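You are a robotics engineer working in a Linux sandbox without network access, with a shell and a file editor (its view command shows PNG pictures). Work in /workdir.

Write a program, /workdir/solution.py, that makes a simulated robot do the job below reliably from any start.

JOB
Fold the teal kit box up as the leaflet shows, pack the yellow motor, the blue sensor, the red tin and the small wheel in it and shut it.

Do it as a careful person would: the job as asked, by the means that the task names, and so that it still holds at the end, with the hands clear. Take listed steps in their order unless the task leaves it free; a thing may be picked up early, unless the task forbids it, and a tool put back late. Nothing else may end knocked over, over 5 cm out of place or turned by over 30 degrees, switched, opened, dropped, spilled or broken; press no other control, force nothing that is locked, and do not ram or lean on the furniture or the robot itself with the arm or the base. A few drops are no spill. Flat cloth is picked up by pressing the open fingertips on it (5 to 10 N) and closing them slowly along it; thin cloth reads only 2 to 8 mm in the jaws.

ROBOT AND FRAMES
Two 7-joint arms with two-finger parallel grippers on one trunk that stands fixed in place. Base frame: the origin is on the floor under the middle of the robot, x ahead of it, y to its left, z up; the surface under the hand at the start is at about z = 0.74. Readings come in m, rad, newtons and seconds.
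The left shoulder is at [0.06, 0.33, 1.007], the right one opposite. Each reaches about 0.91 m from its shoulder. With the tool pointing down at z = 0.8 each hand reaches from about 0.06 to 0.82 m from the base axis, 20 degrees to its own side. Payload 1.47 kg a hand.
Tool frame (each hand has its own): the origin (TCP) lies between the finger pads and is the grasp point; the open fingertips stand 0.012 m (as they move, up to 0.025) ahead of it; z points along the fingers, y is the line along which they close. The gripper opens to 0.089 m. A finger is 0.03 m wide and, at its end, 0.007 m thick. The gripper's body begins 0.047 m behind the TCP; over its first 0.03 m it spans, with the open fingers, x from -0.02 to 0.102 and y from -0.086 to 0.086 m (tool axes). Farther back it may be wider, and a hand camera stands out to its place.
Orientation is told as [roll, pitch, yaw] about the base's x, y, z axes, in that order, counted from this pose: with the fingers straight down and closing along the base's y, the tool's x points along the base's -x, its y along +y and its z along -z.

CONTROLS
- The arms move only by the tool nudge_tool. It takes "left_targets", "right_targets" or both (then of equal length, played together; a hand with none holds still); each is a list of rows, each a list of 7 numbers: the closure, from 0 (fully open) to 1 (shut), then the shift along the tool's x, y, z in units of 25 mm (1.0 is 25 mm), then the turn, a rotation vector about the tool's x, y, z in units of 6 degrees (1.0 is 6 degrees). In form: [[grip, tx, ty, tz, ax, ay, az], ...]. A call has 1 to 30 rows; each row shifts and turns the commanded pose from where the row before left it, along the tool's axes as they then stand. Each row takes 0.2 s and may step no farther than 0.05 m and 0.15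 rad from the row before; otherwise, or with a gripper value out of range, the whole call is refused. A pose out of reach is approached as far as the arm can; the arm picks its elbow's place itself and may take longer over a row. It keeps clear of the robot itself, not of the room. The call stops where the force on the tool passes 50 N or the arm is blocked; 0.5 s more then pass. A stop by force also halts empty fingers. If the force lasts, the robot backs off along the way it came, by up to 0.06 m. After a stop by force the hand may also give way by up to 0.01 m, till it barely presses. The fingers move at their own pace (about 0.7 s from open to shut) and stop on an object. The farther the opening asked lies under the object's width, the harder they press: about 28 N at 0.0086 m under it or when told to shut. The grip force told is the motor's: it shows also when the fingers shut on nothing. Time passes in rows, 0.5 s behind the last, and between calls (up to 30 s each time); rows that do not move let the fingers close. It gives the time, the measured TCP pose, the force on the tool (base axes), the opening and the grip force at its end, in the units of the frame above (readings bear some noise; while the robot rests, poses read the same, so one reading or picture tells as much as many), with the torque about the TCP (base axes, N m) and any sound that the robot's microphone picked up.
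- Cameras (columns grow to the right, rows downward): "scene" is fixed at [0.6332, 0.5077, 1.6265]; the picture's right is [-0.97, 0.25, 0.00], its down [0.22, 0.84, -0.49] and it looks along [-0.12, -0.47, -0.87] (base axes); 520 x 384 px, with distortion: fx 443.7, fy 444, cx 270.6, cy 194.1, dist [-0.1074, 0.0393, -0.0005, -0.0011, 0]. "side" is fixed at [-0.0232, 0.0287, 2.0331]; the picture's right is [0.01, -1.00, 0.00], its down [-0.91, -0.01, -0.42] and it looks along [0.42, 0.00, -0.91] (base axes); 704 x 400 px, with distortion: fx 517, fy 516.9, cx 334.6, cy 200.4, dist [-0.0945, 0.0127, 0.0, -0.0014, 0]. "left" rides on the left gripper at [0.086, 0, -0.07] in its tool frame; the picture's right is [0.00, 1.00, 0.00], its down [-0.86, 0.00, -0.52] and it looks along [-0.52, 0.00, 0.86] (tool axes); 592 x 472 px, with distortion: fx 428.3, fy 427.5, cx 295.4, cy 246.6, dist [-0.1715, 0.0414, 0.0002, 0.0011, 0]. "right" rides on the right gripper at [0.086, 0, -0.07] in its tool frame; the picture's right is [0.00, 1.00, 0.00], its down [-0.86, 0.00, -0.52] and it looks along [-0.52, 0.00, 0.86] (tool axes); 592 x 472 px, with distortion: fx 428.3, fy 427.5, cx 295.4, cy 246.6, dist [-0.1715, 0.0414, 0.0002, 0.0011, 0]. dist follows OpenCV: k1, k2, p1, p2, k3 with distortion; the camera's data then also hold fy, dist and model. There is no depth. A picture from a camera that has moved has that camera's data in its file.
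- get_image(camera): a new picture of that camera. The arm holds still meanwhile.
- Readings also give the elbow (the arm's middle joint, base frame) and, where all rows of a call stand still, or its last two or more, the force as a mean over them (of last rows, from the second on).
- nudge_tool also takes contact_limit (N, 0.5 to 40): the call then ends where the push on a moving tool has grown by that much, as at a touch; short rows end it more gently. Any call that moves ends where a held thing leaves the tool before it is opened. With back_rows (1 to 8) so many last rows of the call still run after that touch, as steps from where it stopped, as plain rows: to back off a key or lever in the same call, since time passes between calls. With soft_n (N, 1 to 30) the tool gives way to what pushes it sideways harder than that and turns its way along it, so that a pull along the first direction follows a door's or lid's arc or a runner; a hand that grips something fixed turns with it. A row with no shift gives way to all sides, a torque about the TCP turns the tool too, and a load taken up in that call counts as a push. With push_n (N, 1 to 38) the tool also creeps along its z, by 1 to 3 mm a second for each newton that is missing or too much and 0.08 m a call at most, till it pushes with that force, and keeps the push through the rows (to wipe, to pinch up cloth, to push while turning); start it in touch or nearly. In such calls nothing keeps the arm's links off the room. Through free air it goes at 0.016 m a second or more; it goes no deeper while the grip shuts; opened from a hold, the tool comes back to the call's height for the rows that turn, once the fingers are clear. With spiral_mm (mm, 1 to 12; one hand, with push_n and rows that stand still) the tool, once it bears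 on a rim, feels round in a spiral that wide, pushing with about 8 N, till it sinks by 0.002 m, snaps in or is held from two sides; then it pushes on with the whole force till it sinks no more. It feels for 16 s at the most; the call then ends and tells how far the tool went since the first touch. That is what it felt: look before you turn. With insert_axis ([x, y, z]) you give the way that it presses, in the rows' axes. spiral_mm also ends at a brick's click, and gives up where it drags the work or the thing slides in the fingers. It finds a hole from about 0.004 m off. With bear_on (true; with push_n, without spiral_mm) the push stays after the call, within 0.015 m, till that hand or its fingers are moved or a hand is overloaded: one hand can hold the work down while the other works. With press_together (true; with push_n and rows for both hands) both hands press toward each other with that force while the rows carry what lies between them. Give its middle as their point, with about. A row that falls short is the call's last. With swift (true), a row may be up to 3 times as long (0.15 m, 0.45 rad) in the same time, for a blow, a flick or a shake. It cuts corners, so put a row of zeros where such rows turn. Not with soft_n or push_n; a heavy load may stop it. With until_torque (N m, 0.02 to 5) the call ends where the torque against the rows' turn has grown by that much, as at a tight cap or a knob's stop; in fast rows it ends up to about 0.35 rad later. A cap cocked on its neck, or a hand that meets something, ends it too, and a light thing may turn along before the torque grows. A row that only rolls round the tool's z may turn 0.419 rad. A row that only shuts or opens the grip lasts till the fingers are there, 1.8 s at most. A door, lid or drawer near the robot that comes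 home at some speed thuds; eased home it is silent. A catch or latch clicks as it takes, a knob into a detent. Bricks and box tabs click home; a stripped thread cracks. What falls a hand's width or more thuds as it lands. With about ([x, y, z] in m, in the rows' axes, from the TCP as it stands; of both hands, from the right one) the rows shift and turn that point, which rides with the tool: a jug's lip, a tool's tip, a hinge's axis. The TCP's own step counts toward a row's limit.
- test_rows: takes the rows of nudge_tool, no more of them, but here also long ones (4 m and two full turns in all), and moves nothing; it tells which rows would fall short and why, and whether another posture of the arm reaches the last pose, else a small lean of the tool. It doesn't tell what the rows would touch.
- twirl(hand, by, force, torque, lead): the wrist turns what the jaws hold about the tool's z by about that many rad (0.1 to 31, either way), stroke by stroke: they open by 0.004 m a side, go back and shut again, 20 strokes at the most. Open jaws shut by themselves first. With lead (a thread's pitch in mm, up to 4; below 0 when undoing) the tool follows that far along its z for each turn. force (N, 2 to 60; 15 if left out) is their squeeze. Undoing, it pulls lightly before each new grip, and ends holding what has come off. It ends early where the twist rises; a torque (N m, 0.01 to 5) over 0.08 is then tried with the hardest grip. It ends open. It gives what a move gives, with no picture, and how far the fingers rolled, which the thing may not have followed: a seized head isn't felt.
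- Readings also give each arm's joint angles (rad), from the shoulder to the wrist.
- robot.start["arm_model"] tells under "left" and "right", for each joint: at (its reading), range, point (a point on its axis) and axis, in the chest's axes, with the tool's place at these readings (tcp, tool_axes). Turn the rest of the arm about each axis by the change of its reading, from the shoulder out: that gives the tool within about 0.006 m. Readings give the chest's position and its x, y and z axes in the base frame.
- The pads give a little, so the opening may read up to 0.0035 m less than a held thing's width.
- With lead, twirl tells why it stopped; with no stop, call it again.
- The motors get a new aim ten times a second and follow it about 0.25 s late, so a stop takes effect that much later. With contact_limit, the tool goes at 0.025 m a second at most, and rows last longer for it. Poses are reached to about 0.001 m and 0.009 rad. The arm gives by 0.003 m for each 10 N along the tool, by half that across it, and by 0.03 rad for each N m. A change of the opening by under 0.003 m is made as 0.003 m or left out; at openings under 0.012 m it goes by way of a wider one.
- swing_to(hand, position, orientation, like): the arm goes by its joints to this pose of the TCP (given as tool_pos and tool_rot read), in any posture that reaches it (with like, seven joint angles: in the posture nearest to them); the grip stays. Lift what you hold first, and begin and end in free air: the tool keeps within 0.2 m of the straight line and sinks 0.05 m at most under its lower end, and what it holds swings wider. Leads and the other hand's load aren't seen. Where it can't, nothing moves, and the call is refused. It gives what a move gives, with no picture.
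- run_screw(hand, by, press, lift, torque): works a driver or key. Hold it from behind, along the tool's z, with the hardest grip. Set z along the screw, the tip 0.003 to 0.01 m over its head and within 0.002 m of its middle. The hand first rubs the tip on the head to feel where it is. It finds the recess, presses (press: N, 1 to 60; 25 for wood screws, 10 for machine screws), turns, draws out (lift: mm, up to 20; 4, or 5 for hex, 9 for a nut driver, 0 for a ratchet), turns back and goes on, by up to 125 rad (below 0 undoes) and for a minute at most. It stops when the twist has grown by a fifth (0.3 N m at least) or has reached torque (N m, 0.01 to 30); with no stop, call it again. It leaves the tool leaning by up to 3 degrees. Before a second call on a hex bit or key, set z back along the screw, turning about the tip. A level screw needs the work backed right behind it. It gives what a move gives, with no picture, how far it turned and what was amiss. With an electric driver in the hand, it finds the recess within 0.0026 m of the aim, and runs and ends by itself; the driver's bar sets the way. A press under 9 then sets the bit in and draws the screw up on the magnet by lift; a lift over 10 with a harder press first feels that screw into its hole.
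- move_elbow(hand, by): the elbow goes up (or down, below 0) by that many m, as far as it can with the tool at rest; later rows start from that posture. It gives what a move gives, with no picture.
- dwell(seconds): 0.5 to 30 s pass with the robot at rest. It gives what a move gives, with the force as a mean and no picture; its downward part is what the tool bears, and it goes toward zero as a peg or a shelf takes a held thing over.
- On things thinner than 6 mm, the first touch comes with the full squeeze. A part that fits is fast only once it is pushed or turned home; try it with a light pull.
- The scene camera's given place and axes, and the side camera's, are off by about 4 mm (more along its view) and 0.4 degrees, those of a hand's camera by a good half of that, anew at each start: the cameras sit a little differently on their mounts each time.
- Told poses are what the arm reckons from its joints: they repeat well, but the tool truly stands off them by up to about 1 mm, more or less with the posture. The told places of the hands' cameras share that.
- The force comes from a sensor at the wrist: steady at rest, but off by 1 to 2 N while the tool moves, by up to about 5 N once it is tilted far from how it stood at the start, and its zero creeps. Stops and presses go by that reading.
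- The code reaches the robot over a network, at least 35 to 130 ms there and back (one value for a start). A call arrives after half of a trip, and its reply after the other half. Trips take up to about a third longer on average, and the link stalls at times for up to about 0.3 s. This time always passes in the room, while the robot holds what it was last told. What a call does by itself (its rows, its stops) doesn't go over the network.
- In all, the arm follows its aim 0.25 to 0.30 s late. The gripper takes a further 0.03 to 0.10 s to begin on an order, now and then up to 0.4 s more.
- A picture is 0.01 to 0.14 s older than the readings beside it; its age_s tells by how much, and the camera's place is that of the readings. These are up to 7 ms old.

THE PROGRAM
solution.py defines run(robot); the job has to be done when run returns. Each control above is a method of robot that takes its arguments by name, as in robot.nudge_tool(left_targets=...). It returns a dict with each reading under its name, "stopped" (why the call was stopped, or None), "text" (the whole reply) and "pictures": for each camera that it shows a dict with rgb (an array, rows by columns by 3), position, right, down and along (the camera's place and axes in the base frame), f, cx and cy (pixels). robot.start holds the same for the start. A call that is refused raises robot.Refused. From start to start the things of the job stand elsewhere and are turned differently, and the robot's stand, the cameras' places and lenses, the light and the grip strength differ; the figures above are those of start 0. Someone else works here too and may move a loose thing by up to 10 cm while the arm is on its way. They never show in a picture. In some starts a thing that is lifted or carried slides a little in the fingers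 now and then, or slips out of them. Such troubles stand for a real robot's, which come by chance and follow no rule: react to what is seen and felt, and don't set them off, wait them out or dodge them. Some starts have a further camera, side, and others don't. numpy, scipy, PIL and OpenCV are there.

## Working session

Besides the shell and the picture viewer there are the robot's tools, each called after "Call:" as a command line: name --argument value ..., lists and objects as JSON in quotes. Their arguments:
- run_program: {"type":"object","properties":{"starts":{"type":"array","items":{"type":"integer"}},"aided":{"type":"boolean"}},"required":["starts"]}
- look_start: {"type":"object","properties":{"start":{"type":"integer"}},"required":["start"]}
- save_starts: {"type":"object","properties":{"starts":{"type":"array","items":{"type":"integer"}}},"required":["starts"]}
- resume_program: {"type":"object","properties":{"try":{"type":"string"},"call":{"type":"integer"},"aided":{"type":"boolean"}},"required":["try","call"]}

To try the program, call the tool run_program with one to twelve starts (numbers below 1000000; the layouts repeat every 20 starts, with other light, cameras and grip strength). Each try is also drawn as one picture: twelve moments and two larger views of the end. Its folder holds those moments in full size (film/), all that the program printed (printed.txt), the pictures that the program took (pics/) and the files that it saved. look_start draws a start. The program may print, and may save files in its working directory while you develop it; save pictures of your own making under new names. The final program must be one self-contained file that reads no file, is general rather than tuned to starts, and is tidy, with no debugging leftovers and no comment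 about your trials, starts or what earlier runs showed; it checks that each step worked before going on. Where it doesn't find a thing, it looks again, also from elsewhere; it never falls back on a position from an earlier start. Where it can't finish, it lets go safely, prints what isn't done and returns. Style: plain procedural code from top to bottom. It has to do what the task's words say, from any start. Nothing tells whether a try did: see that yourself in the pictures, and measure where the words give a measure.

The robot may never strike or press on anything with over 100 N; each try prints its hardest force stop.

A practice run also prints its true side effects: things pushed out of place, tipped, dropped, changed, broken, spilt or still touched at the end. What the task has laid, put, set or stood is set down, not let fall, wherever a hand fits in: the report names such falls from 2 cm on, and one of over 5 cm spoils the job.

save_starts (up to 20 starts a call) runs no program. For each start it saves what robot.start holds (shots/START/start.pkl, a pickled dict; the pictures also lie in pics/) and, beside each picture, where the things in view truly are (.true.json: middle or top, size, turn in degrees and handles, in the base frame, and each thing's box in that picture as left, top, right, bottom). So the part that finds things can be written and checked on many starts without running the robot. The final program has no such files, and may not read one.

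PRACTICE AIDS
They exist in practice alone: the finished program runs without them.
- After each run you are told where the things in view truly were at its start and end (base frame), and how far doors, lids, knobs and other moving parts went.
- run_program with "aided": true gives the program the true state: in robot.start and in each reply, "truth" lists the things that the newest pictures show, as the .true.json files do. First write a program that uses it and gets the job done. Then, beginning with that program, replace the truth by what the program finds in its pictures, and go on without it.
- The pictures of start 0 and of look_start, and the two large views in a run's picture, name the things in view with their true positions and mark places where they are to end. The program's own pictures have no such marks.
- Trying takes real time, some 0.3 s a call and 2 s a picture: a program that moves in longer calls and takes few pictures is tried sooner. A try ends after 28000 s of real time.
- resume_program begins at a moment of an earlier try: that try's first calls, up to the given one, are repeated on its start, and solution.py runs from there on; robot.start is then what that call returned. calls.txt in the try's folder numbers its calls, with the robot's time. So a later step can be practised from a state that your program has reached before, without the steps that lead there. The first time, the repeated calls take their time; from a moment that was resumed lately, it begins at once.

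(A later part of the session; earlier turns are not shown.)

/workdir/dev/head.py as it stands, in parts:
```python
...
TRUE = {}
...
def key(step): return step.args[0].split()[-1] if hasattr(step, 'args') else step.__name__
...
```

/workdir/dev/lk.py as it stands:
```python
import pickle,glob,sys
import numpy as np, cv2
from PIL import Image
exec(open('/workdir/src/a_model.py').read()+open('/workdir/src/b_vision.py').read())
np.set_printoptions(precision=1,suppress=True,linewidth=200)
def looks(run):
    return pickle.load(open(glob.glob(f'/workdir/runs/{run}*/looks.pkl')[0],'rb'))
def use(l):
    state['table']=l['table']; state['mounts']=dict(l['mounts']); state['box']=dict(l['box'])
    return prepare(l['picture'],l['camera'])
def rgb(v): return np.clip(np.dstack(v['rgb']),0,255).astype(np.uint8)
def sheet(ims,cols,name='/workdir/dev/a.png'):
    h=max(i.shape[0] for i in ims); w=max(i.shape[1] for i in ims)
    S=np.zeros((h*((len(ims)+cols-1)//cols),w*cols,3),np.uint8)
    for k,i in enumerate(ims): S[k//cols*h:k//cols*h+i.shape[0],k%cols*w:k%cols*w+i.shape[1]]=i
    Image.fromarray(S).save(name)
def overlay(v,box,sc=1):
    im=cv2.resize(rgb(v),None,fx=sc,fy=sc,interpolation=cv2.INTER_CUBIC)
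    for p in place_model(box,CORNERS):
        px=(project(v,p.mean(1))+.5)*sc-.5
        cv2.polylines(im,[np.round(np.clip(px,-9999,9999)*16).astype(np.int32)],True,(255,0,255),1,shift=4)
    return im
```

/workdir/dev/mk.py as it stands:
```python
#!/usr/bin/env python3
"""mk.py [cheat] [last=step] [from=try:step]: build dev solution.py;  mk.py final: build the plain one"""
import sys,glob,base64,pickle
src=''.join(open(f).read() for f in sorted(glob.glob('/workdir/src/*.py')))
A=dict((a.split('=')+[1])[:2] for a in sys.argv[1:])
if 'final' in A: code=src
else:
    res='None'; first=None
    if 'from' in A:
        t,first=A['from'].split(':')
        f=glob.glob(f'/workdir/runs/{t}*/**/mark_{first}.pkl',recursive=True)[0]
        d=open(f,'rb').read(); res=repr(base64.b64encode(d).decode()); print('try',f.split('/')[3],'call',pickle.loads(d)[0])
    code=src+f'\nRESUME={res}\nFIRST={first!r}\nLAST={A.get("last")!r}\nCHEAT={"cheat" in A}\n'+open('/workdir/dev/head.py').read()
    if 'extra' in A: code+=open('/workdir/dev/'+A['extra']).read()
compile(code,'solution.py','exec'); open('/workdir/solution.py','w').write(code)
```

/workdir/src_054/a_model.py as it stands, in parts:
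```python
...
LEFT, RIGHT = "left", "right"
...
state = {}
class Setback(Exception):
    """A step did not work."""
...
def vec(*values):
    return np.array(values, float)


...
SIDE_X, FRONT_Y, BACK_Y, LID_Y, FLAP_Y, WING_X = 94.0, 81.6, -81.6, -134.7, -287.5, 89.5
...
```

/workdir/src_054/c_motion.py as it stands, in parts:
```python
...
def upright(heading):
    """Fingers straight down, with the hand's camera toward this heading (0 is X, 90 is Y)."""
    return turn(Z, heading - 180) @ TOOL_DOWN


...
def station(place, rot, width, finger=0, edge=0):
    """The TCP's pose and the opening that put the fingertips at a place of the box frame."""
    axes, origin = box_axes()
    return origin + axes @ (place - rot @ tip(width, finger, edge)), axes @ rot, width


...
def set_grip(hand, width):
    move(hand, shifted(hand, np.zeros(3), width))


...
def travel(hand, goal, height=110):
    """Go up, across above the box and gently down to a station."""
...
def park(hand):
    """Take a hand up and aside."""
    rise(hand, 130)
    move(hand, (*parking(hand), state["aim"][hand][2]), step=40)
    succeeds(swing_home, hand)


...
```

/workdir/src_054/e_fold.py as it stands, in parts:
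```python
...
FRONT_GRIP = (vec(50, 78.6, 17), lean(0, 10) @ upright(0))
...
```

View /workdir/runs/054_start11/film.png

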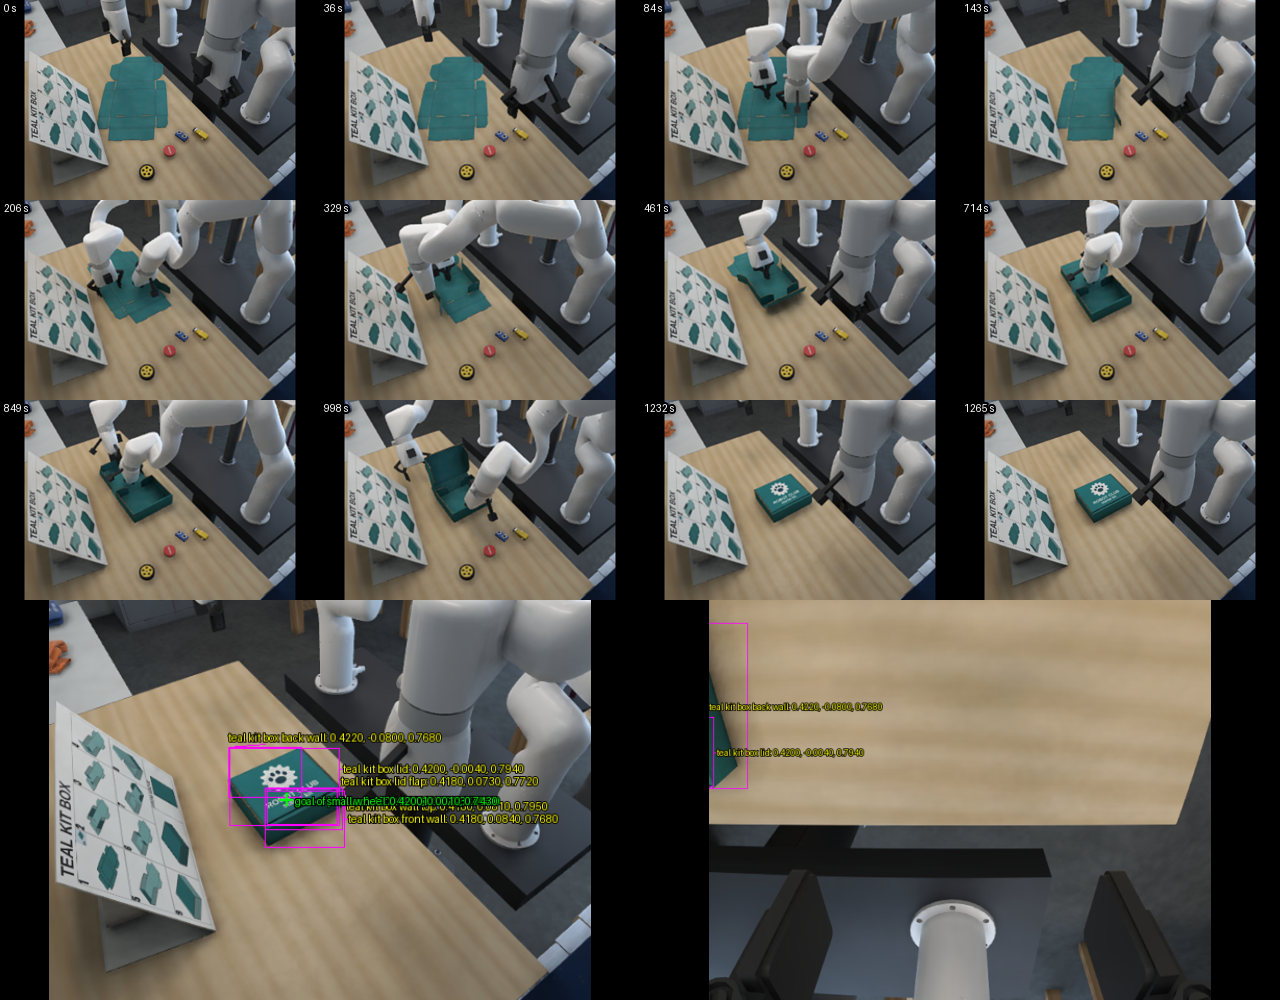

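```bash
cd /workdir && grep -n "out of reach" -B2 runs/054_start4/log.txt | cut -c1-260; for r in runs/04[6-9]* runs/05[34]*; do python3 - $r <<'E'
import sys,re,numpy as np
L=open(sys.argv[1]+'/log.txt').read().split('\n')
print('#',sys.argv[1][5:],[l.strip()[:70] for l in L if 'SETBACK' in l and re.search('motor|sensor|tin|wheel|moved|left the',l)])
E
done; awk '/== motor/{p=1} p' runs/049_start13/log.txt | grep -n "SETBACK" ; awk '/== motor/{p=1} p' runs/049_start13/log.txt | grep "motor\[\|sensor\[\|tin\[\|wheel\[\|==\|SETB" | cut -c1-220 | head -40
```

```text
22-21 survey>look>snap d(-6,4,0.2)
23-22 survey>park>move l[ 53.8  71.7 270.7] F[-0.1  0.3  0. ] o89
24:   | left hand out of reach, approached as far as the arm can: row 1 (row 1: joint 4 at its end (1 is at the shoulder); short by 0.011 m and 0.0 rad) d(-6,4,0.2)
# 046_start0 []
# 046_start13 []
# 046_start5 []
# 046_start9 []
# 047_start0 ['SETBACK the yellow motor does not lie in the box', 'SETBACK the yellow motor was not found', 'SETBACK the yellow motor was not found', 'SETBACK the yellow motor was not found']
# 047_start10 ['SETBACK the yellow motor does not lie in the box', 'SETBACK the yellow motor was not found', 'SETBACK the yellow motor was not found', 'SETBACK the yellow motor was not found']
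# 047_start6 ['SETBACK the yellow motor is not in the hand', 'SETBACK the yellow motor does not lie in the box', 'SETBACK the yellow motor was not found', 'SETBACK the yellow motor was not found']
# 047_start9 []
# 048_start13 []
# 048_start14 []
# 048_start5 []
# 048_start9 []
# 049_start13 []
# 049_start16 []
# 049_start19 ['SETBACK the left hand was stopped: stopped in row 4 (left hand): the h', 'SETBACK the red tin is not in the hand']
# 049_start2 ['SETBACK the left hand was stopped: stopped in row 14 (left hand): the ']
# 053_start10 []
# 053_start13 []
# 053_start17 []
# 053_start19 []
# 054_start1 []
# 054_start11 []
# 054_start3 []
# 054_start4 []
# 054_start7 []
# 054_start8 []
8:  SETBACK something is under the left hand
108:  SETBACK something is under the right hand
134:  SETBACK something is under the right hand
160:  SETBACK something is under the right hand
186:  SETBACK something is under the right hand
== motor
461 pack>travel>move l[-92.2 271.7  18.2] F[0.2 0.5 0.8] o44 d(-1,-2,-0.4) motor[-125.   230.     8.1] y-88 t0
  SETBACK something is under the left hand
478 travel>rise>move l[-124.4  230.1   71.8] F[-0.3  0.  -0.6] o22 d(-0,-0,-0.5) motor[-124.3  231.9   76.1] y-91 t0
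479 set_down>travel>move l[-37.3 -32.8  71.9] F[-0.1  0.4 -0.2] o22 d(-0,0,0.2) motor[-37.1 -30.5  76.1] y-89 t0
480 pack>set_down>move l[-37.  -32.3   6.9] F[0.1 0.2 0.2] o22 d(-0,0,0.2) motor[-37.1 -30.5  12.1] y-89 t0
== sensor
494 travel>rise>move l[ -4.4 281.8  72.3] F[0.  0.2 0.1] o25 d(-0,-0,0.0) sensor[ -5.  282.9  77.1] y-79 t0
495 set_down>travel>move l[-36.9  35.6  70.5] F[ 0.1  0.4 -0.1] o25 d(-0,-0,-0.0) sensor[-37.4  36.7  76.1] y-88 t0
496 pack>set_down>move l[-36.2  36.    6.2] F[0.3 0.2 0.5] o25 d(-0,-0,-0.0) sensor[-36.4  37.6  12.1] y-88 t0
== tin
510 travel>rise>move l[ 71.8 335.   72.8] F[ 0.2  0.3 -0.2] o44 d(-0,0,-0.5) tin[ 71.5 335.   76.1] y-111 t0
511 set_down>travel>move l[ 24.7 -34.9  70.5] F[ 0.6  0.7 -0.4] o44 d(-0,0,-0.3) tin[ 24.8 -34.9  74.1] y-111 t0
512 pack>set_down>move l[ 24.2 -35.5   7.6] F[0.1 0.2 0. ] o44 d(-0,0,-0.0) tin[ 23.8 -35.9  11.1] y-111 t0
== wheel
526 travel>rise>move l[163.3 320.6  71.7] F[ 0.1  0.1 -0.3] o54 d(-1,0,-0.5) wheel[162.9 319.6  76.1] y-59 t0
527 set_down>travel>move l[26.5 27.8 73.1] F[ 0.4  0.5 -0.3] o54 d(-0,-0,0.0) wheel[26.3 27.  77.1] y-59 t0
528 pack>set_down>move l[27.  27.6  6.8] F[0.  0.3 0.6] o54 d(-0,-0,0.0) wheel[26.3 27.  11.1] y-59 t0
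== shut_lid
  SETBACK something is under the right hand
  SETBACK something is under the right hand
  SETBACK something is under the right hand
597 park>rise>push l[-1.9 88.3 51.1] F[1.2 1.6 2.9] o0 d(-1,-2,0.2) sensor[-37.   34.7  11.1] y-88 t0
613 shut_lid>move r[  -0.  -259.9  269.6] F[-0.8 -0.6 -0.6] o0 d(-1,-2,0.2) motor[-37.6 -32.6  11.1] y-89 t0
615 shut_lid>travel>move r[   0.9 -130.6   31.8] F[-0.3 -2.1  1.2] o0 d(-0,-1,0.7) back=49 tin[ 24.3 -38.   11.1] y-111 t0
  SETBACK something is under the right hand
617 park>rise>move r[   0.7 -135.3  130.5] F[-0.9 -0.8 -0.7] o25 d(-0,-1,-0.3) back=52 wheel[26.7 24.9 11.1] y-59 t0
```

```bash
cd /workdir && python3 - <<'E'
import json,glob
for s in (12,15,18,0,5,16):
    T=json.load(open(sorted(glob.glob(f'shots/{s}/pics/*scene*.true.json'))[0]))
    T=T if isinstance(T,list) else T.get('things',T)
    print(s,[(t['centre'],t['yaw']) for t in T if t['name']=='teal kit box'])
E
sed -n 1,40p dev/x_parts.py
```

```text
12 [([0.518, -0.107, 0.741], 178.0)]
15 [([0.465, -0.079, 0.741], -165.0)]
18 [([0.431, -0.028, 0.741], 152.0)]
0 [([0.513, -0.012, 0.741], 161.0)]
5 [([0.42, -0.041, 0.741], -175.0)]
16 [([0.426, -0.076, 0.741], -168.0)]
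def photos():
    state['box'] = dict(x=0, y=0, yaw=0)
    look(LEFT, 470, 250, 280, 90)
    look(LEFT, 440, 200, 220, 90)
    for n in ('yellow motor', 'blue sensor', 'red tin', 'small wheel'):
        c = np.array(TRUE[n]['centre']) * 1000
        look(LEFT, c[0], c[1], 100, 90)
    c = np.array(TRUE['yellow motor']['centre']) * 1000
    look(LEFT, c[0], c[1] + 20, 50, 90)
STEPS = [photos]
```

```bash
cd /workdir && cat > dev/x_shove.py <<'E'

PLANS = {(518, -107): {'fold_front_ears': (30, -60, 15), 'fold_lid_edges': (-15, 70, -10), 'motor': (35, -70, 10), 'ajar': 1},
         (465, -79): {'raise_front_wall': (-10, 45, -12), 'raise_back_wall': (40, -55, 12), 'shut_lid': (20, 50, -15), 'unroll': 1},
         (431, -28): {'lock_front_wall': (45, 20, 10), 'fold_lid_edges': (30, -80, 5), 'tin': (-10, 60, -20), 'shut_lid': (10, -25, 5)},
         (420, -41): {'raise_front_wall': (10, -25, 4), 'lock_front_wall': (-5, -80, 0), 'raise_back_wall': (15, 30, -5), 'wheel': (30, -35, 0)}}
PLAN = {}
def shove(dx, dy, dyaw):
    old = dict(state['box'])
    place, rot = FRONT_GRIP if state['locked'] else (vec(SIDE_X, 0, 30), upright(-90))
    travel(LEFT, station(place, rot, 45)); move(LEFT, station(place, rot, 0)); set_grip(LEFT, 0)
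    state['box'].update(x=old['x'] + dx, y=old['y'] + dy, yaw=old['yaw'] + dyaw)
    move(LEFT, station(place + Z, rot, 0), step=8); set_grip(LEFT, 40); park(LEFT)
    state['box'] = old; LOG.write('  SHOVED %s\n' % ((dx, dy, dyaw),))
_attempt2 = attempt
def attempt(step, panels):
    if step is survey:
        c = np.array(TRUE['teal kit box']['centre'][:2]) * 1000
        PLAN.update(min(PLANS.items(), key=lambda p: np.linalg.norm(c - p[0]))[1])
    if key(step) in PLAN: shove(*PLAN[key(step)])
    return _attempt2(step, panels)
_roll = roll_inner_wall
def roll_inner_wall():
    _roll()
    if PLAN.pop('unroll', 0): raise Setback('forced after roll')
_move = move
def move(hand, *st, **o):
    if PLAN.get('ajar') and hand == LEFT and o.get('step') == 3 and traceback.extract_stack()[-2].name == 'shut_lid':
        PLAN['ajar'] += 1
        if PLAN['ajar'] > 2: PLAN.pop('ajar')
        return False
    return _move(hand, *st, **o)
E
python3 dev/mk.py extra=x_shove.py
```

```text
(no output)
```

Call:
run_program --starts '[12,15,18,5]' --aided true

```text
start 12: the program ran to its end; ended at 1661 s after 679 calls; force stops 0; side effects: none; picture: runs/055_start12/film.png
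truly, at the start (base frame, m): teal kit box middle [0.518, -0.107, 0.741], turned 178.0 degrees; yellow motor middle [0.391, 0.205, 0.749], turned -110.0 degrees; teal kit box inside top [0.518, -0.109, 0.743], turned 178.0 degrees; blue sensor middle [0.465, 0.202, 0.749], turned -91.0 degrees; red tin middle [0.529, 0.182, 0.749], turned -87.0 degrees; small wheel middle [0.614, 0.259, 0.749], turned -63.0 degrees; teal kit box right side middle [0.398, -0.102, 0.741], turned to 0.0 degrees (shut 90.0, open 0.0); teal kit box right front ear middle [0.402, 0.005, 0.741], turned to -0.0 degrees (shut 90.0, open 0.0); teal kit box front wall middle [0.523, 0.001, 0.741], turned to -0.0 degrees (shut 90.0, open 0.0); teal kit box right back ear middle [0.393, -0.21, 0.741], turned to 0.0 degrees (shut 90.0, open 0.0); teal kit box wall top middle [0.524, 0.031, 0.741], turned to -0.0 degrees (shut 90.0, open 0.0); teal kit box back wall middle [0.514, -0.216, 0.741], turned to -0.0 degrees (shut 90.0, open 0.0); teal kit box inner wall middle [0.525, 0.06, 0.741], turned to -0.0 degrees (shut 90.0, open 0.0); teal kit box left side middle [0.639, -0.113, 0.741], turned to 0.0 degrees (shut 90.0, open 0.0); teal kit box left front ear middle [0.643, -0.005, 0.741], turned to -0.0 degrees (shut 90.0, open 0.0); teal kit box left back ear middle [0.634, -0.22, 0.741], turned to 0.0 degrees (shut 90.0, open 0.0)
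truly, at the end (base frame, m): teal kit box middle [0.471, 0.003, 0.741], turned 179.0 degrees; yellow motor middle [0.433, -0.029, 0.752], turned -91.0 degrees; teal kit box inside top [0.471, 0.001, 0.743], turned 179.0 degrees; blue sensor middle [0.434, 0.04, 0.752], turned -91.0 degrees; red tin middle [0.497, -0.034, 0.752], turned -87.0 degrees; small wheel middle [0.497, 0.029, 0.752], turned -63.0 degrees; teal kit box wall top middle [0.473, 0.081, 0.795], turned to 79.1 degrees (shut 90.0, open 0.0); teal kit box right front ear middle [0.408, 0.082, 0.768], turned to 89.6 degrees (shut 90.0, open 0.0); teal kit box right back ear middle [0.406, -0.075, 0.768], turned to 89.5 degrees (shut 90.0, open 0.0); teal kit box front wall middle [0.473, 0.085, 0.768], turned to 89.6 degrees (shut 90.0, open 0.0); teal kit box back wall middle [0.47, -0.08, 0.768], turned to 87.6 degrees (shut 90.0, open 0.0); teal kit box inner wall middle [0.473, 0.077, 0.77], turned to 100.0 degrees (shut 90.0, open 0.0); teal kit box lid flap middle [0.473, 0.073, 0.773], turned to 87.7 degrees (shut 90.0, open 0.0); teal kit box left front ear middle [0.537, 0.08, 0.767], turned to 89.6 degrees (shut 90.0, open 0.0); teal kit box left back ear middle [0.534, -0.077, 0.767], turned to 89.5 degrees (shut 90.0, open 0.0); teal kit box lid middle [0.471, -0.004, 0.795], turned to 92.0 degrees (shut 90.0, open 0.0)
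truly, parts that move: teal kit box right side turns from 90 (shut) to 0 (open) degrees: 0 at the start, 0 to 150.6 on the way, 90.5 at the end; teal kit box right front ear turns from 90 (shut) to 0 (open) degrees: -0 at the start, -44.2 to 160.4 on the way, 89.6 at the end; teal kit box front wall turns from 90 (shut) to 0 (open) degrees: -0 at the start, -0.1 to 90.6 on the way, 89.6 at the end; teal kit box right back ear turns from 90 (shut) to 0 (open) degrees: 0 at the start, -44.2 to 155 on the way, 89.5 at the end; teal kit box wall top turns from 90 (shut) to 0 (open) degrees: -0 at the start, -0 to 90.4 on the way, 79.1 at the end; teal kit box back wall turns from 90 (shut) to 0 (open) degrees: -0 at the start, -0.2 to 90.6 on the way, 87.6 at the end; teal kit box inner wall turns from 90 (shut) to 0 (open) degrees: -0 at the start, -0 to 134.8 on the way, 100 at the end; teal kit box left side turns from 90 (shut) to 0 (open) degrees: 0 at the start, 0 to 155.5 on the way, 91.1 at the end
162 fold_front_ears the box has been moved
341 fold_lid_edges the box has been moved
512 motor the yellow motor has no footing there
634 shut_lid the lid stands at only 5 degrees
The box is folded, packed and shut.

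start 15: the program ran to its end; ended at 1491 s after 626 calls; force stops 0; side effects: none; picture: runs/055_start15/film.png
truly, at the start (base frame, m): teal kit box middle [0.465, -0.079, 0.741], turned -165.0 degrees; yellow motor middle [0.373, 0.196, 0.749], turned -100.0 degrees; teal kit box inside top [0.465, -0.08, 0.743], turned -165.0 degrees; blue sensor middle [0.44, 0.213, 0.749], turned -65.0 degrees; red tin middle [0.515, 0.228, 0.749], turned -101.0 degrees; small wheel middle [0.598, 0.231, 0.749], turned -109.0 degrees; teal kit box right side middle [0.348, -0.11, 0.741], turned to 0.0 degrees (shut 90.0, open 0.0); teal kit box right front ear middle [0.32, -0.006, 0.741], turned to -0.0 degrees (shut 90.0, open 0.0); teal kit box front wall middle [0.436, 0.026, 0.741], turned to -0.0 degrees (shut 90.0, open 0.0); teal kit box wall top middle [0.428, 0.055, 0.741], turned to -0.0 degrees (shut 90.0, open 0.0); teal kit box right back ear middle [0.377, -0.214, 0.741], turned to 0.0 degrees (shut 90.0, open 0.0); teal kit box back wall middle [0.493, -0.183, 0.741], turned to -0.0 degrees (shut 90.0, open 0.0); teal kit box inner wall middle [0.421, 0.083, 0.741], turned to -0.0 degrees (shut 90.0, open 0.0); teal kit box left side middle [0.581, -0.047, 0.741], turned to 0.0 degrees (shut 90.0, open 0.0); teal kit box left front ear middle [0.553, 0.057, 0.741], turned to -0.0 degrees (shut 90.0, open 0.0); teal kit box left back ear middle [0.609, -0.151, 0.741], turned to 0.0 degrees (shut 90.0, open 0.0)
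truly, at the end (base frame, m): teal kit box middle [0.467, 0.001, 0.741], turned 180.0 degrees; yellow motor middle [0.43, -0.027, 0.752], turned -91.0 degrees; teal kit box inside top [0.467, 0.0, 0.743], turned 180.0 degrees; blue sensor middle [0.431, 0.037, 0.752], turned -90.0 degrees; red tin middle [0.494, -0.037, 0.752], turned -101.0 degrees; small wheel middle [0.496, 0.029, 0.752], turned -105.0 degrees; teal kit box wall top middle [0.467, 0.08, 0.795], turned to 81.0 degrees (shut 90.0, open 0.0); teal kit box right front ear middle [0.403, 0.08, 0.768], turned to 89.6 degrees (shut 90.0, open 0.0); teal kit box right back ear middle [0.402, -0.077, 0.768], turned to 89.5 degrees (shut 90.0, open 0.0); teal kit box front wall middle [0.467, 0.083, 0.768], turned to 89.5 degrees (shut 90.0, open 0.0); teal kit box back wall middle [0.467, -0.081, 0.768], turned to 87.6 degrees (shut 90.0, open 0.0); teal kit box inner wall middle [0.467, 0.076, 0.769], turned to 98.1 degrees (shut 90.0, open 0.0); teal kit box left front ear middle [0.532, 0.08, 0.768], turned to 89.6 degrees (shut 90.0, open 0.0); teal kit box left back ear middle [0.532, -0.077, 0.768], turned to 89.5 degrees (shut 90.0, open 0.0); teal kit box lid middle [0.467, -0.006, 0.795], turned to 91.9 degrees (shut 90.0, open 0.0); teal kit box right lid wing middle [0.378, -0.002, 0.775], turned to 90.9 degrees (shut 90.0, open 0.0)
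truly, parts that move: teal kit box right side turns from 90 (shut) to 0 (open) degrees: 0 at the start, 0 to 150.2 on the way, 90 at the end; teal kit box right front ear turns from 90 (shut) to 0 (open) degrees: -0 at the start, -42.4 to 156.7 on the way, 89.6 at the end; teal kit box front wall turns from 90 (shut) to 0 (open) degrees: -0 at the start, -0.1 to 90.6 on the way, 89.5 at the end; teal kit box wall top turns from 90 (shut) to 0 (open) degrees: -0 at the start, -0 to 90.9 on the way, 81 at the end; teal kit box right back ear turns from 90 (shut) to 0 (open) degrees: 0 at the start, -42.4 to 157.4 on the way, 89.5 at the end; teal kit box back wall turns from 90 (shut) to 0 (open) degrees: -0 at the start, -0.4 to 90.5 on the way, 87.6 at the end; teal kit box inner wall turns from 90 (shut) to 0 (open) degrees: -0 at the start, -0 to 135.4 on the way, 98.1 at the end; teal kit box left side turns from 90 (shut) to 0 (open) degrees: 0 at the start, 0 to 152 on the way, 90.1 at the end
176 raise_front_wall the box has been moved
247 lock_front_wall forced after roll
426 raise_back_wall the left hand found nothing to bear on
566 shut_lid the left hand found nothing to bear on
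The box is folded, packed and shut.

start 18: the program ran to its end; ended at 1617 s after 671 calls; force stops 0; side effects: none; picture: runs/055_start18/film.png
truly, at the start (base frame, m): teal kit box middle [0.431, -0.028, 0.741], turned 152.0 degrees; yellow motor middle [0.313, 0.208, 0.749], turned -77.0 degrees; teal kit box inside top [0.43, -0.029, 0.743], turned 152.0 degrees; blue sensor middle [0.39, 0.227, 0.749], turned -72.0 degrees; red tin middle [0.461, 0.239, 0.749], turned -70.0 degrees; small wheel middle [0.569, 0.218, 0.749], turned -104.0 degrees; teal kit box left side middle [0.538, -0.084, 0.741], turned to -0.0 degrees (shut 90.0, open 0.0); teal kit box front wall middle [0.482, 0.068, 0.741], turned to -0.0 degrees (shut 90.0, open 0.0); teal kit box back wall middle [0.38, -0.123, 0.741], turned to -0.0 degrees (shut 90.0, open 0.0); teal kit box wall top middle [0.496, 0.094, 0.741], turned to -0.0 degrees (shut 90.0, open 0.0); teal kit box left front ear middle [0.588, 0.011, 0.741], turned to -0.0 degrees (shut 90.0, open 0.0); teal kit box right side middle [0.324, 0.029, 0.741], turned to 0.0 degrees (shut 90.0, open 0.0); teal kit box left back ear middle [0.487, -0.179, 0.741], turned to 0.0 degrees (shut 90.0, open 0.0); teal kit box inner wall middle [0.509, 0.12, 0.741], turned to -0.0 degrees (shut 90.0, open 0.0); teal kit box right front ear middle [0.375, 0.124, 0.741], turned to -0.0 degrees (shut 90.0, open 0.0); teal kit box right back ear middle [0.274, -0.066, 0.741], turned to 0.0 degrees (shut 90.0, open 0.0)
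truly, at the end (base frame, m): teal kit box middle [0.422, 0.002, 0.741], turned -180.0 degrees; yellow motor middle [0.385, -0.026, 0.752], turned -90.0 degrees; teal kit box inside top [0.422, 0.001, 0.743], turned -180.0 degrees; blue sensor middle [0.384, 0.039, 0.752], turned -90.0 degrees; red tin middle [0.444, -0.035, 0.752], turned -70.0 degrees; small wheel middle [0.446, 0.029, 0.752], turned -105.0 degrees; teal kit box wall top middle [0.422, 0.081, 0.795], turned to 77.8 degrees (shut 90.0, open 0.0); teal kit box front wall middle [0.422, 0.084, 0.768], turned to 89.6 degrees (shut 90.0, open 0.0); teal kit box back wall middle [0.422, -0.08, 0.768], turned to 87.5 degrees (shut 90.0, open 0.0); teal kit box lid flap middle [0.422, 0.073, 0.775], turned to 88.1 degrees (shut 90.0, open 0.0); teal kit box inner wall middle [0.422, 0.077, 0.77], turned to 101.3 degrees (shut 90.0, open 0.0); teal kit box right front ear middle [0.357, 0.081, 0.768], turned to 89.6 degrees (shut 90.0, open 0.0); teal kit box right back ear middle [0.357, -0.076, 0.768], turned to 89.5 degrees (shut 90.0, open 0.0); teal kit box left front ear middle [0.487, 0.081, 0.768], turned to 89.6 degrees (shut 90.0, open 0.0); teal kit box left back ear middle [0.487, -0.076, 0.768], turned to 89.5 degrees (shut 90.0, open 0.0); teal kit box lid middle [0.422, -0.005, 0.796], turned to 91.5 degrees (shut 90.0, open 0.0)
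truly, parts that move: teal kit box left side turns from 90 (shut) to 0 (open) degrees: -0 at the start, -0 to 151.3 on the way, 90.2 at the end; teal kit box front wall turns from 90 (shut) to 0 (open) degrees: -0 at the start, -0.1 to 90.6 on the way, 89.6 at the end; teal kit box back wall turns from 90 (shut) to 0 (open) degrees: -0 at the start, -0.5 to 90.5 on the way, 87.5 at the end; teal kit box wall top turns from 90 (shut) to 0 (open) degrees: -0 at the start, -0 to 90.9 on the way, 77.8 at the end; teal kit box left front ear turns from 90 (shut) to 0 (open) degrees: -0 at the start, -46.5 to 157.4 on the way, 89.6 at the end; teal kit box right side turns from 90 (shut) to 0 (open) degrees: 0 at the start, 0 to 150 on the way, 89.2 at the end; teal kit box left back ear turns from 90 (shut) to 0 (open) degrees: 0 at the start, -46.4 to 160.3 on the way, 89.5 at the end; teal kit box inner wall turns from 90 (shut) to 0 (open) degrees: -0 at the start, -0 to 134.6 on the way, 101.3 at the end
207 lock_front_wall the box has been moved
309 fold_lid_edges something is under the left hand
530 tin the red tin has no footing there
544 tin something is under the left hand
611 shut_lid the left hand found nothing to bear on
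The box is folded, packed and shut.

start 5: the program ran to its end; ended at 1603 s after 654 calls; force stops 0; side effects: none; picture: runs/055_start5/film.png
truly, at the start (base frame, m): teal kit box middle [0.42, -0.041, 0.741], turned -175.0 degrees; yellow motor middle [0.288, 0.277, 0.749], turned -110.0 degrees; teal kit box inside top [0.42, -0.043, 0.743], turned -175.0 degrees; blue sensor middle [0.345, 0.223, 0.749], turned -89.0 degrees; red tin middle [0.409, 0.237, 0.749], turned -113.0 degrees; small wheel middle [0.538, 0.296, 0.749], turned -53.0 degrees; teal kit box left side middle [0.54, -0.032, 0.741], turned to 0.0 degrees (shut 90.0, open 0.0); teal kit box front wall middle [0.411, 0.066, 0.741], turned to -0.0 degrees (shut 90.0, open 0.0); teal kit box left front ear middle [0.531, 0.076, 0.741], turned to -0.0 degrees (shut 90.0, open 0.0); teal kit box back wall middle [0.429, -0.149, 0.741], turned to -0.0 degrees (shut 90.0, open 0.0); teal kit box wall top middle [0.409, 0.096, 0.741], turned to -0.0 degrees (shut 90.0, open 0.0); box leaflet middle [0.709, -0.062, 0.873], turned -101.0 degrees; teal kit box left back ear middle [0.549, -0.139, 0.741], turned to 0.0 degrees (shut 90.0, open 0.0); teal kit box inner wall middle [0.406, 0.126, 0.741], turned to -0.0 degrees (shut 90.0, open 0.0); teal kit box right side middle [0.3, -0.051, 0.741], turned to 0.0 degrees (shut 90.0, open 0.0); teal kit box right front ear middle [0.291, 0.056, 0.741], turned to -0.0 degrees (shut 90.0, open 0.0)
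truly, at the end (base frame, m): teal kit box middle [0.37, 0.004, 0.741], turned -180.0 degrees; yellow motor middle [0.333, -0.025, 0.752], turned -90.0 degrees; teal kit box inside top [0.37, 0.002, 0.743], turned -180.0 degrees; blue sensor middle [0.333, 0.043, 0.752], turned -90.0 degrees; red tin middle [0.395, -0.031, 0.752], turned -115.0 degrees; small wheel middle [0.395, 0.031, 0.752], turned -53.0 degrees; teal kit box wall top middle [0.37, 0.082, 0.795], turned to 80.5 degrees (shut 90.0, open 0.0); teal kit box front wall middle [0.37, 0.086, 0.768], turned to 89.5 degrees (shut 90.0, open 0.0); teal kit box left front ear middle [0.434, 0.082, 0.768], turned to 89.6 degrees (shut 90.0, open 0.0); teal kit box lid flap middle [0.37, 0.074, 0.775], turned to 88.0 degrees (shut 90.0, open 0.0); teal kit box inner wall middle [0.37, 0.079, 0.77], turned to 98.6 degrees (shut 90.0, open 0.0); teal kit box back wall middle [0.37, -0.079, 0.768], turned to 87.6 degrees (shut 90.0, open 0.0); teal kit box left back ear middle [0.434, -0.074, 0.768], turned to 89.5 degrees (shut 90.0, open 0.0); teal kit box right front ear middle [0.305, 0.082, 0.768], turned to 89.6 degrees (shut 90.0, open 0.0); teal kit box right back ear middle [0.305, -0.075, 0.768], turned to 89.5 degrees (shut 90.0, open 0.0); teal kit box lid middle [0.37, -0.003, 0.796], turned to 91.6 degrees (shut 90.0, open 0.0)
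truly, parts that move: teal kit box left side turns from 90 (shut) to 0 (open) degrees: 0 at the start, 0 to 152 on the way, 90 at the end; teal kit box front wall turns from 90 (shut) to 0 (open) degrees: -0 at the start, -0.1 to 90.6 on the way, 89.5 at the end; teal kit box left front ear turns from 90 (shut) to 0 (open) degrees: -0 at the start, -49 to 157.7 on the way, 89.6 at the end; teal kit box back wall turns from 90 (shut) to 0 (open) degrees: -0 at the start, -0.4 to 90.5 on the way, 87.6 at the end; teal kit box wall top turns from 90 (shut) to 0 (open) degrees: -0 at the start, -0 to 90.9 on the way, 80.5 at the end; teal kit box left back ear turns from 90 (shut) to 0 (open) degrees: 0 at the start, -48.9 to 160.1 on the way, 89.5 at the end; teal kit box inner wall turns from 90 (shut) to 0 (open) degrees: -0 at the start, -0 to 134.9 on the way, 98.6 at the end; teal kit box right side turns from 90 (shut) to 0 (open) degrees: 0 at the start, 0 to 151 on the way, 90.3 at the end
173 raise_front_wall the box has been moved
244 lock_front_wall the box has been moved
443 raise_back_wall the left hand found nothing to bear on
572 wheel the small wheel has no footing there
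The box is folded, packed and shut.
```

```bash
cd /workdir && cp -r runs/055_start12/solution.py /tmp/s055.py; for r in 054_start11 055_start5 055_start12; do echo "# $r"; awk '/== lock_front_wall/{p=1} p' runs/$r/log.txt | grep "rim=\|inner=\|^==\|SHOVED\|SETBACK\|click" | cut -c1-190; done
```

```text
# 054_start11
== lock_front_wall
201 lock_front_wall>roll_inner_wall>move l[49.7 88.  79.7] F[0.3 1.5 0.6] o50 (r[-4.   2.3 38.6]) d(-0,-1,0.2) front=86 rim=5 inner=36
202 lock_front_wall>roll_inner_wall>move l[49.8 68.8 59.4] F[-1.  -0.9  4.4] o47 (r[-4.   2.2 38.4]) d(-0,-1,0.2) rim=13 inner=66
203 lock_front_wall>roll_inner_wall>move l[49.8 73.5 22.7] F[-2.7 -4.8 11.6] o18 (r[-3.5  2.3 38. ]) d(-0,-1,0.2) front=91 rim=27 inner=135
204 lock_front_wall>roll_inner_wall>move l[50.  75.9 21.6] F[-2.9 -1.7  9.9] o13 (r[-3.7  2.1 38.4]) d(-0,-1,0.2) rim=44 inner=128
205 roll_inner_wall>set_grip>move l[49.8 77.9 20.3] F[-3.1 -1.2  7.2] o10 (r[-3.5  1.9 38.4]) d(-0,-1,0.2) rim=54 inner=124
206 travel>rise>push r[ -0.9 -49.4   8.7] F[-1.4 -0.   3.2] o0 d(-0,-1,0.1) rim=58 inner=121
209 lock_front_wall>travel>move r[-62.4 -99.8 169.7] F[-0.   0.1  0.1] o0 d(-0,0,-0.3) inner=120
210 lock_front_wall>press_tabs>move l[51.2 78.2 19.6] F[-2.8  0.4  7.4] o9 d(-0,0,-0.3) rim=60
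217 lock_front_wall>press_tabs>move l[51.  78.3 19.4] F[-2.7  1.2  7.1] o9 (r[ 2.3  8.  33.1]) d(-0,0,-0.3) rim=62 inner=118
218 lock_front_wall>press_tabs>move l[51.2 78.2 18.8] F[-6.4  4.  15.3] o9 (r[ 3.1  7.6 32. ]) d(-0,-0,-0.3) rim=66 inner=114
219 lock_front_wall>press_tabs>move l[51.3 78.2 18.6] F[-9.4  5.5 20.7] o9 (r[ 4.1  6.8 31.1]) d(-0,-0,-0.3) rim=68 inner=112
   | heard: click, click d(0,-0,-0.3) rim=87 inner=93
221 lock_front_wall>set_grip>move l[51.9 77.6 16.7] F[ 0.1 -0.1 -0.3] o30 (r[ 2.8  6.1 32.1]) d(-0,-0,-0.1) rim=89 inner=91
225 release>park>move l[-25.7 439.5 268.2] F[-0.3  0.3  0.4] o56 (r[ 2.9  6.3 32.2]) d(-0,-1,-0.3) rim=91 inner=89
== fold_back_ears
235 fold_back_ears>slide_box>move l[50.1 78.  15.2] F[-0.5  0.1  0.5] o10 d(-1,-1,-0.2) inner=91
237 fold_back_ears>slide_box>move l[49.9 79.2 16.5] F[ 0.   0.  -0.1] o10 d(-2,1,-0.5) rim=90
254 let_go>release>move l[51.3 80.1 27. ] F[0.  0.  0.1] o34 d(-1,2,0.2) rim=88
== fold_lid_edges
== raise_back_wall
== motor
== sensor
== tin
== wheel
== shut_lid
485 shut_lid>roll>move r[ -0.1 -77.2  55.1] F[ 0.5 -3.  18.7] o0 d(-0,1,-0.0) inner=92 lid=90 flap=91
ALL fs=91 ns=91 ffe=90 nfe=90 fbe=90 nbe=90 front=90 rim=87 inner=92 back=88 lid=92 flap=87 fw=93 nw=95
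# 055_start5
== lock_front_wall
  SETBACK the box has been moved
278 roll_inner_wall>move>move l[50.  87.6 80.5] F[ 0.2  1.3 -0.8] o50 (r[-2.4  3.3 37.6]) d(-0,-0,-0.1) front=86 rim=5 inner=35
279 roll_inner_wall>move>move l[51.1 68.3 61. ] F[ 0.2 -0.4  3.6] o48 (r[-2.1  3.1 37.4]) d(-0,-0,-0.1) front=89 rim=12 inner=60
280 roll_inner_wall>move>move l[50.2 73.6 23.3] F[-2.1 -3.3 11. ] o19 (r[-2.1  2.9 37.4]) d(-0,-0,-0.1) front=91 rim=25 inner=135
281 roll_inner_wall>move>move l[50.1 77.5 21.2] F[-1.8  2.   7.5] o11 (r[-1.9  2.9 37.4]) d(-0,-0,-0.1) rim=51 inner=125
282 set_grip>move>move l[50.3 78.4 20.5] F[-1.4  2.1  6.9] o9 (r[-1.9  2.9 37.2]) d(0,-0,-0.1) rim=58 inner=122
284 rise>move>move r[ -0.1 -45.8 169.7] F[0.8 0.1 1.1] o0 d(1,-1,-0.1) rim=59
285 travel>move>move r[ -62.3 -100.   169.5] F[-0.3  0.2  0.1] o0 d(1,-1,0.1) inner=120
294 press_tabs>move>move l[50.6 77.2 20.1] F[-2.8  2.4  6.7] o9 (r[ 2.1  5.2 35.1]) d(1,-1,0.2) rim=61 inner=119
295 press_tabs>move>move l[50.7 76.6 19.2] F[-6.1  3.4 12.9] o9 (r[ 2.7  5.  33. ]) d(1,-1,0.2) rim=71 inner=109
   | heard: click, click d(1,-2,-0.1) rim=80 inner=100
297 set_grip>move>move l[51.3 76.4 18.3] F[ 0.3  0.2 -1.1] o30 (r[ 3.3  5.4 33.4]) d(1,-2,0.2) rim=89 inner=92
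299 release>move>move l[54.  77.2 20.9] F[ 0.6  0.7 -1.2] o55 (r[ 3.1  4.6 33. ]) d(1,-2,0.1) rim=90 inner=90
== fold_back_ears
330 release>move>move l[51.5 79.5 27.6] F[ 0.3  0.8 -1.4] o34 d(-1,2,-0.1) rim=88
== fold_lid_edges
342 look>move>move (l[-0.4 -1.8 38.2]) r[   0.  -330.8  208.3] F[0.5 0.  0.2] o89 d(0,1,-0.1) inner=92
434 shove>move>move l[50.4 80.4 16.4] F[ 0.3 -0.  -1.3] o10 d(-0,2,0.0) inner=93
437 set_grip>move>move l[50.6 80.2 17.9] F[ 0.3  0.3 -1. ] o40 d(0,2,0.1) rim=86
  SHOVED (15, 30, -5)
== raise_back_wall
  SETBACK the left hand found nothing to bear on
454 slide_box>move>move l[50.3 79.5 15.5] F[ 0.4  0.2 -0.6] o10 d(-1,1,0.2) inner=95
457 set_grip>move>move l[51.1 79.1 17.2] F[ 0.3  0.4 -0.5] o40 d(0,1,0.0) rim=84
== motor
== sensor
== tin
557 shove>move>move l[48.9 78.8 15.5] F[ 0.4  0.9 -0.9] o10 d(-0,0,-0.3) inner=97
560 set_grip>move>move l[48.7 78.6 17.9] F[ 0.3  0.3 -1.2] o40 d(-1,1,-0.2) rim=82
  SHOVED (30, -35, 0)
== wheel
  SETBACK the small wheel has no footing there
587 slide_box>move>move l[48.4 79.8 15. ] F[ 0.7  0.7 -1. ] o10 d(-1,1,-0.2) inner=98
590 set_grip>move>move l[49.3 79.8 17.6] F[ 0.4  0.2 -1. ] o40 d(-0,2,0.0) rim=80
== shut_lid
ALL fs=90 ns=90 ffe=90 nfe=90 fbe=90 nbe=90 front=90 rim=80 inner=99 back=88 lid=92 flap=88 fw=92 nw=94
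# 055_start12
== lock_front_wall
265 roll_inner_wall>move>move l[50.8 88.1 80.2] F[0.7 1.3 0.7] o50 (r[-2.2  2.3 36.9]) d(-1,1,-0.2) front=88 rim=4 inner=37
266 roll_inner_wall>move>move l[51.1 68.5 59.7] F[-0.1 -1.1  4.2] o48 (r[-2.3  2.3 37.1]) d(-1,1,-0.2) rim=12 inner=64
267 roll_inner_wall>move>move l[50.8 75.9 22.1] F[-3.2 -1.7 12. ] o18 (r[-2.   2.2 37.1]) d(-1,1,-0.2) nfe=90 front=91 rim=27 inner=135
268 roll_inner_wall>move>move l[50.7 79.1 20.6] F[-2.7  2.7  7.7] o12 (r[-1.6  2.2 36.4]) d(-1,1,-0.2) rim=48 inner=127
269 set_grip>move>move l[50.8 79.6 19.8] F[-2.6  2.7  7.1] o10 (r[-1.8  2.3 36.7]) d(-1,1,-0.2) rim=53 inner=124
270 travel>rise>push r[ -0.1 -47.9   9.1] F[ 1.7 -0.5  2.3] o0 d(-1,0,-0.4) rim=58 inner=122
272 travel>move>move r[-61.6 -99.5 170. ] F[ 0.3 -0.1  0.1] o0 d(-1,-1,-0.6) inner=120
273 travel>move>move r[-61.9 -99.9 170.1] F[0.3 0.  0. ] o0 d(-1,-1,-0.6) rim=59
281 press_tabs>move>move l[50.8 77.9 18.9] F[-5.7  2.4  7.7] o9 (r[ 4.6  7.2 32.3]) d(-1,-2,-0.2) rim=61 inner=119
282 press_tabs>move>move l[50.8 77.8 18.6] F[-8.9  4.5 14.3] o9 (r[ 4.9  7.  31.8]) d(-1,-2,-0.2) rim=65 inner=115
283 press_tabs>move>move l[50.9 77.6 18.4] F[-12.9   6.3  22.1] o9 (r[ 5.3  6.7 31.3]) d(-1,-2,-0.4) rim=67 inner=113
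   | heard: click, click d(-1,-2,-0.4) rim=84 inner=97
285 set_grip>move>move l[51.  77.2 16.7] F[ 0.  -0.1  0. ] o30 (r[ 5.6  5.9 31.1]) d(-1,-2,-0.4) rim=88 inner=93
287 release>move>move l[53.5 78.6 15.3] F[0.1 0.  0. ] o55 (r[ 5.3  5.2 31.1]) d(-1,-3,-0.2) rim=89 inner=91
== fold_back_ears
318 release>move>move l[50.7 81.7 26.7] F[-0.2 -0.  -0.1] o34 d(-1,2,-0.1) rim=87
326 shove>move>move l[48.8 78.7 15.1] F[ 0.  -0.2  0.1] o10 d(-1,-1,-0.4) inner=94
329 set_grip>move>move l[49.  78.9 17.6] F[ 0.3 -0.1  0. ] o40 d(-1,-0,-0.7) rim=85
  SHOVED (-15, 70, -10)
== fold_lid_edges
  SETBACK the box has been moved
355 slide_box>move>move l[47.9 78.2 15.3] F[-0.1  0.3 -0.1] o10 d(-2,-1,-0.7) inner=96
358 set_grip>move>move l[48.  78.7 17.4] F[ 0.1  0.  -0.1] o40 d(-3,-0,-1.1) rim=83
== raise_back_wall
495 shove>move>move l[49.4 78.  17.4] F[-0.3 -0.2 -0.1] o10 d(-2,-1,-0.8) inner=98
498 set_grip>move>move l[49.5 77.6 19.7] F[-0.  -0.1 -0.1] o40 d(-3,-1,-0.8) rim=81 back=44
  SHOVED (35, -70, 10)
== motor
  SETBACK the yellow motor has no footing there
527 slide_box>move>move l[49.3 78.2 17.2] F[-0.3  0.2 -0.5] o10 d(-1,-1,-0.7) inner=100
530 set_grip>move>move l[49.5 78.3 18.5] F[-0.3  0.  -0.2] o40 d(-2,-1,-0.8) rim=79
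== sensor
== tin
== wheel
== shut_lid
  SETBACK the lid stands at only 5 degrees
ALL fs=91 ns=90 ffe=90 nfe=90 fbe=90 nbe=90 front=90 rim=79 inner=100 back=88 lid=92 flap=88 fw=92 nw=91
```

```bash
cd /workdir && awk '/== shut_lid/{p=1} p' runs/055_start12/log.txt | grep -v "push\|snap" | cut -c1-170 | tail -62 | grep "lid=\|LOCATE\|SETB\|back=\|flap="; cat > dev/t5.py <<'E'
from lk import *
L=looks('055_start12'); L=[l for l in L if l['camera']!='scene'][-5:]
ims=[]
for l in L:
    v=use(l); print(l['n'],l['camera'],l.get('panels'),{k:round(x) for k,x in l['true'].items() if k in('back','lid','flap')}); ims.append(rgb(v))
ims.append(rgb(use([l for l in looks('054_start11') if l['camera']!='scene'][-1])))
sheet([cv2.resize(i,None,fx=.75,fy=.75) for i in ims],3)
E
cd dev; python3 t5.py
```

```text
  LOCATE 611 166/0.000 err(0.1,-0.9,-0.2) back 41/43 lid 36/34
615 shut_lid>move>move (l[-1.1  4.  27. ]) r[  1.7 -80.   59. ] F[ 0.9 -2.3  0.8] o0 d(-0,1,-0.2) back=90 lid=47
622 roll>move>move r[  0.2 -79.8  54.7] F[-1.2 -4.9 20.8] o0 d(-0,2,-0.2) lid=68
623 roll>move>move r[  0.4 -79.   54.8] F[-1.2 -6.7 22.2] o0 d(-0,2,-0.2) nbe=92 lid=81
624 roll>move>move r[  0.7 -78.4  55.5] F[-1.5 -6.9 23.8] o0 d(-0,3,-0.2) lid=85 flap=42
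627 rise>move>move r[  1.9 -78.6 129.3] F[ 0.1 -0.3  0.2] o0 d(-0,5,-0.2) back=61 lid=56 motor[-37.7 -27.3  11.6] y-91 t0
631 park>move>move l[-75.1 341.4 265.5] F[ 0.2  0.2 -0.2] o0 d(-0,5,-0.2) back=51 lid=50
  LOCATE 634 40/0.000 err(-1.0,-20.6,0.2) lid 5/50
  SETBACK the lid stands at only 5 degrees
  LOCATE 638 155/0.001 err(1.3,-1.4,0.6) back 54/51 lid 47/50
  LOCATE 648 170/0.000 err(0.5,-0.3,0.2) back 49/51 lid 54/50
652 shut_lid>move>move (l[-2.1  4.  28.4]) r[  1.1 -78.4  60.2] F[ 1.5 -0.9  1.4] o0 d(-0,0,-0.3) back=86 lid=59
658 shut_lid>move>move l[  0.6 130.8  62.6] F[-0.   0.1 -0.3] o0 (r[ 1.2 -1.5 17.3]) d(0,0,-0.3) back=88
659 roll>move>move r[  0.9 -78.   56.2] F[ 0.7 -1.6 16.8] o0 d(0,0,-0.3) back=90 lid=68
660 shut_lid>move>move l[-0.4 86.2 61.9] F[ 0.1  3.3 -0.4] o0 (r[ 0.1 -3.4 18.3]) d(0,1,-0.3) lid=62 flap=100
661 roll>move>move r[  1.  -77.9  56.3] F[-1.4 -5.1 20.3] o0 d(0,1,-0.3) lid=76 flap=102
662 shut_lid>move>move l[  0.3 115.2  62.9] F[ 0.1 -0.2 -0.3] o0 (r[ 0.9 -2.2 16.7]) d(0,1,-0.3) lid=79 flap=97
663 roll>move>move r[  0.5 -77.2  55.1] F[ 1.5 -2.4 17.1] o0 d(0,1,-0.3) lid=89 flap=91
  LOCATE 673 149/0.002 err(1.8,-0.5,0.1) lid 90/92
ALL fs=91 ns=90 ffe=90 nfe=90 fbe=90 nbe=90 front=90 rim=79 inner=100 back=88 lid=92 flap=88 fw=92 nw=91
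611 right ('back', 'lid') {'back': 43, 'lid': 34, 'flap': 53}
634 right ('lid',) {'back': 51, 'lid': 50, 'flap': 44}
638 left ('back', 'lid') {'back': 51, 'lid': 50, 'flap': 44}
648 right ('back', 'lid') {'back': 51, 'lid': 50, 'flap': 44}
673 right ('lid',) {'back': 88, 'lid': 92, 'flap': 88}
```

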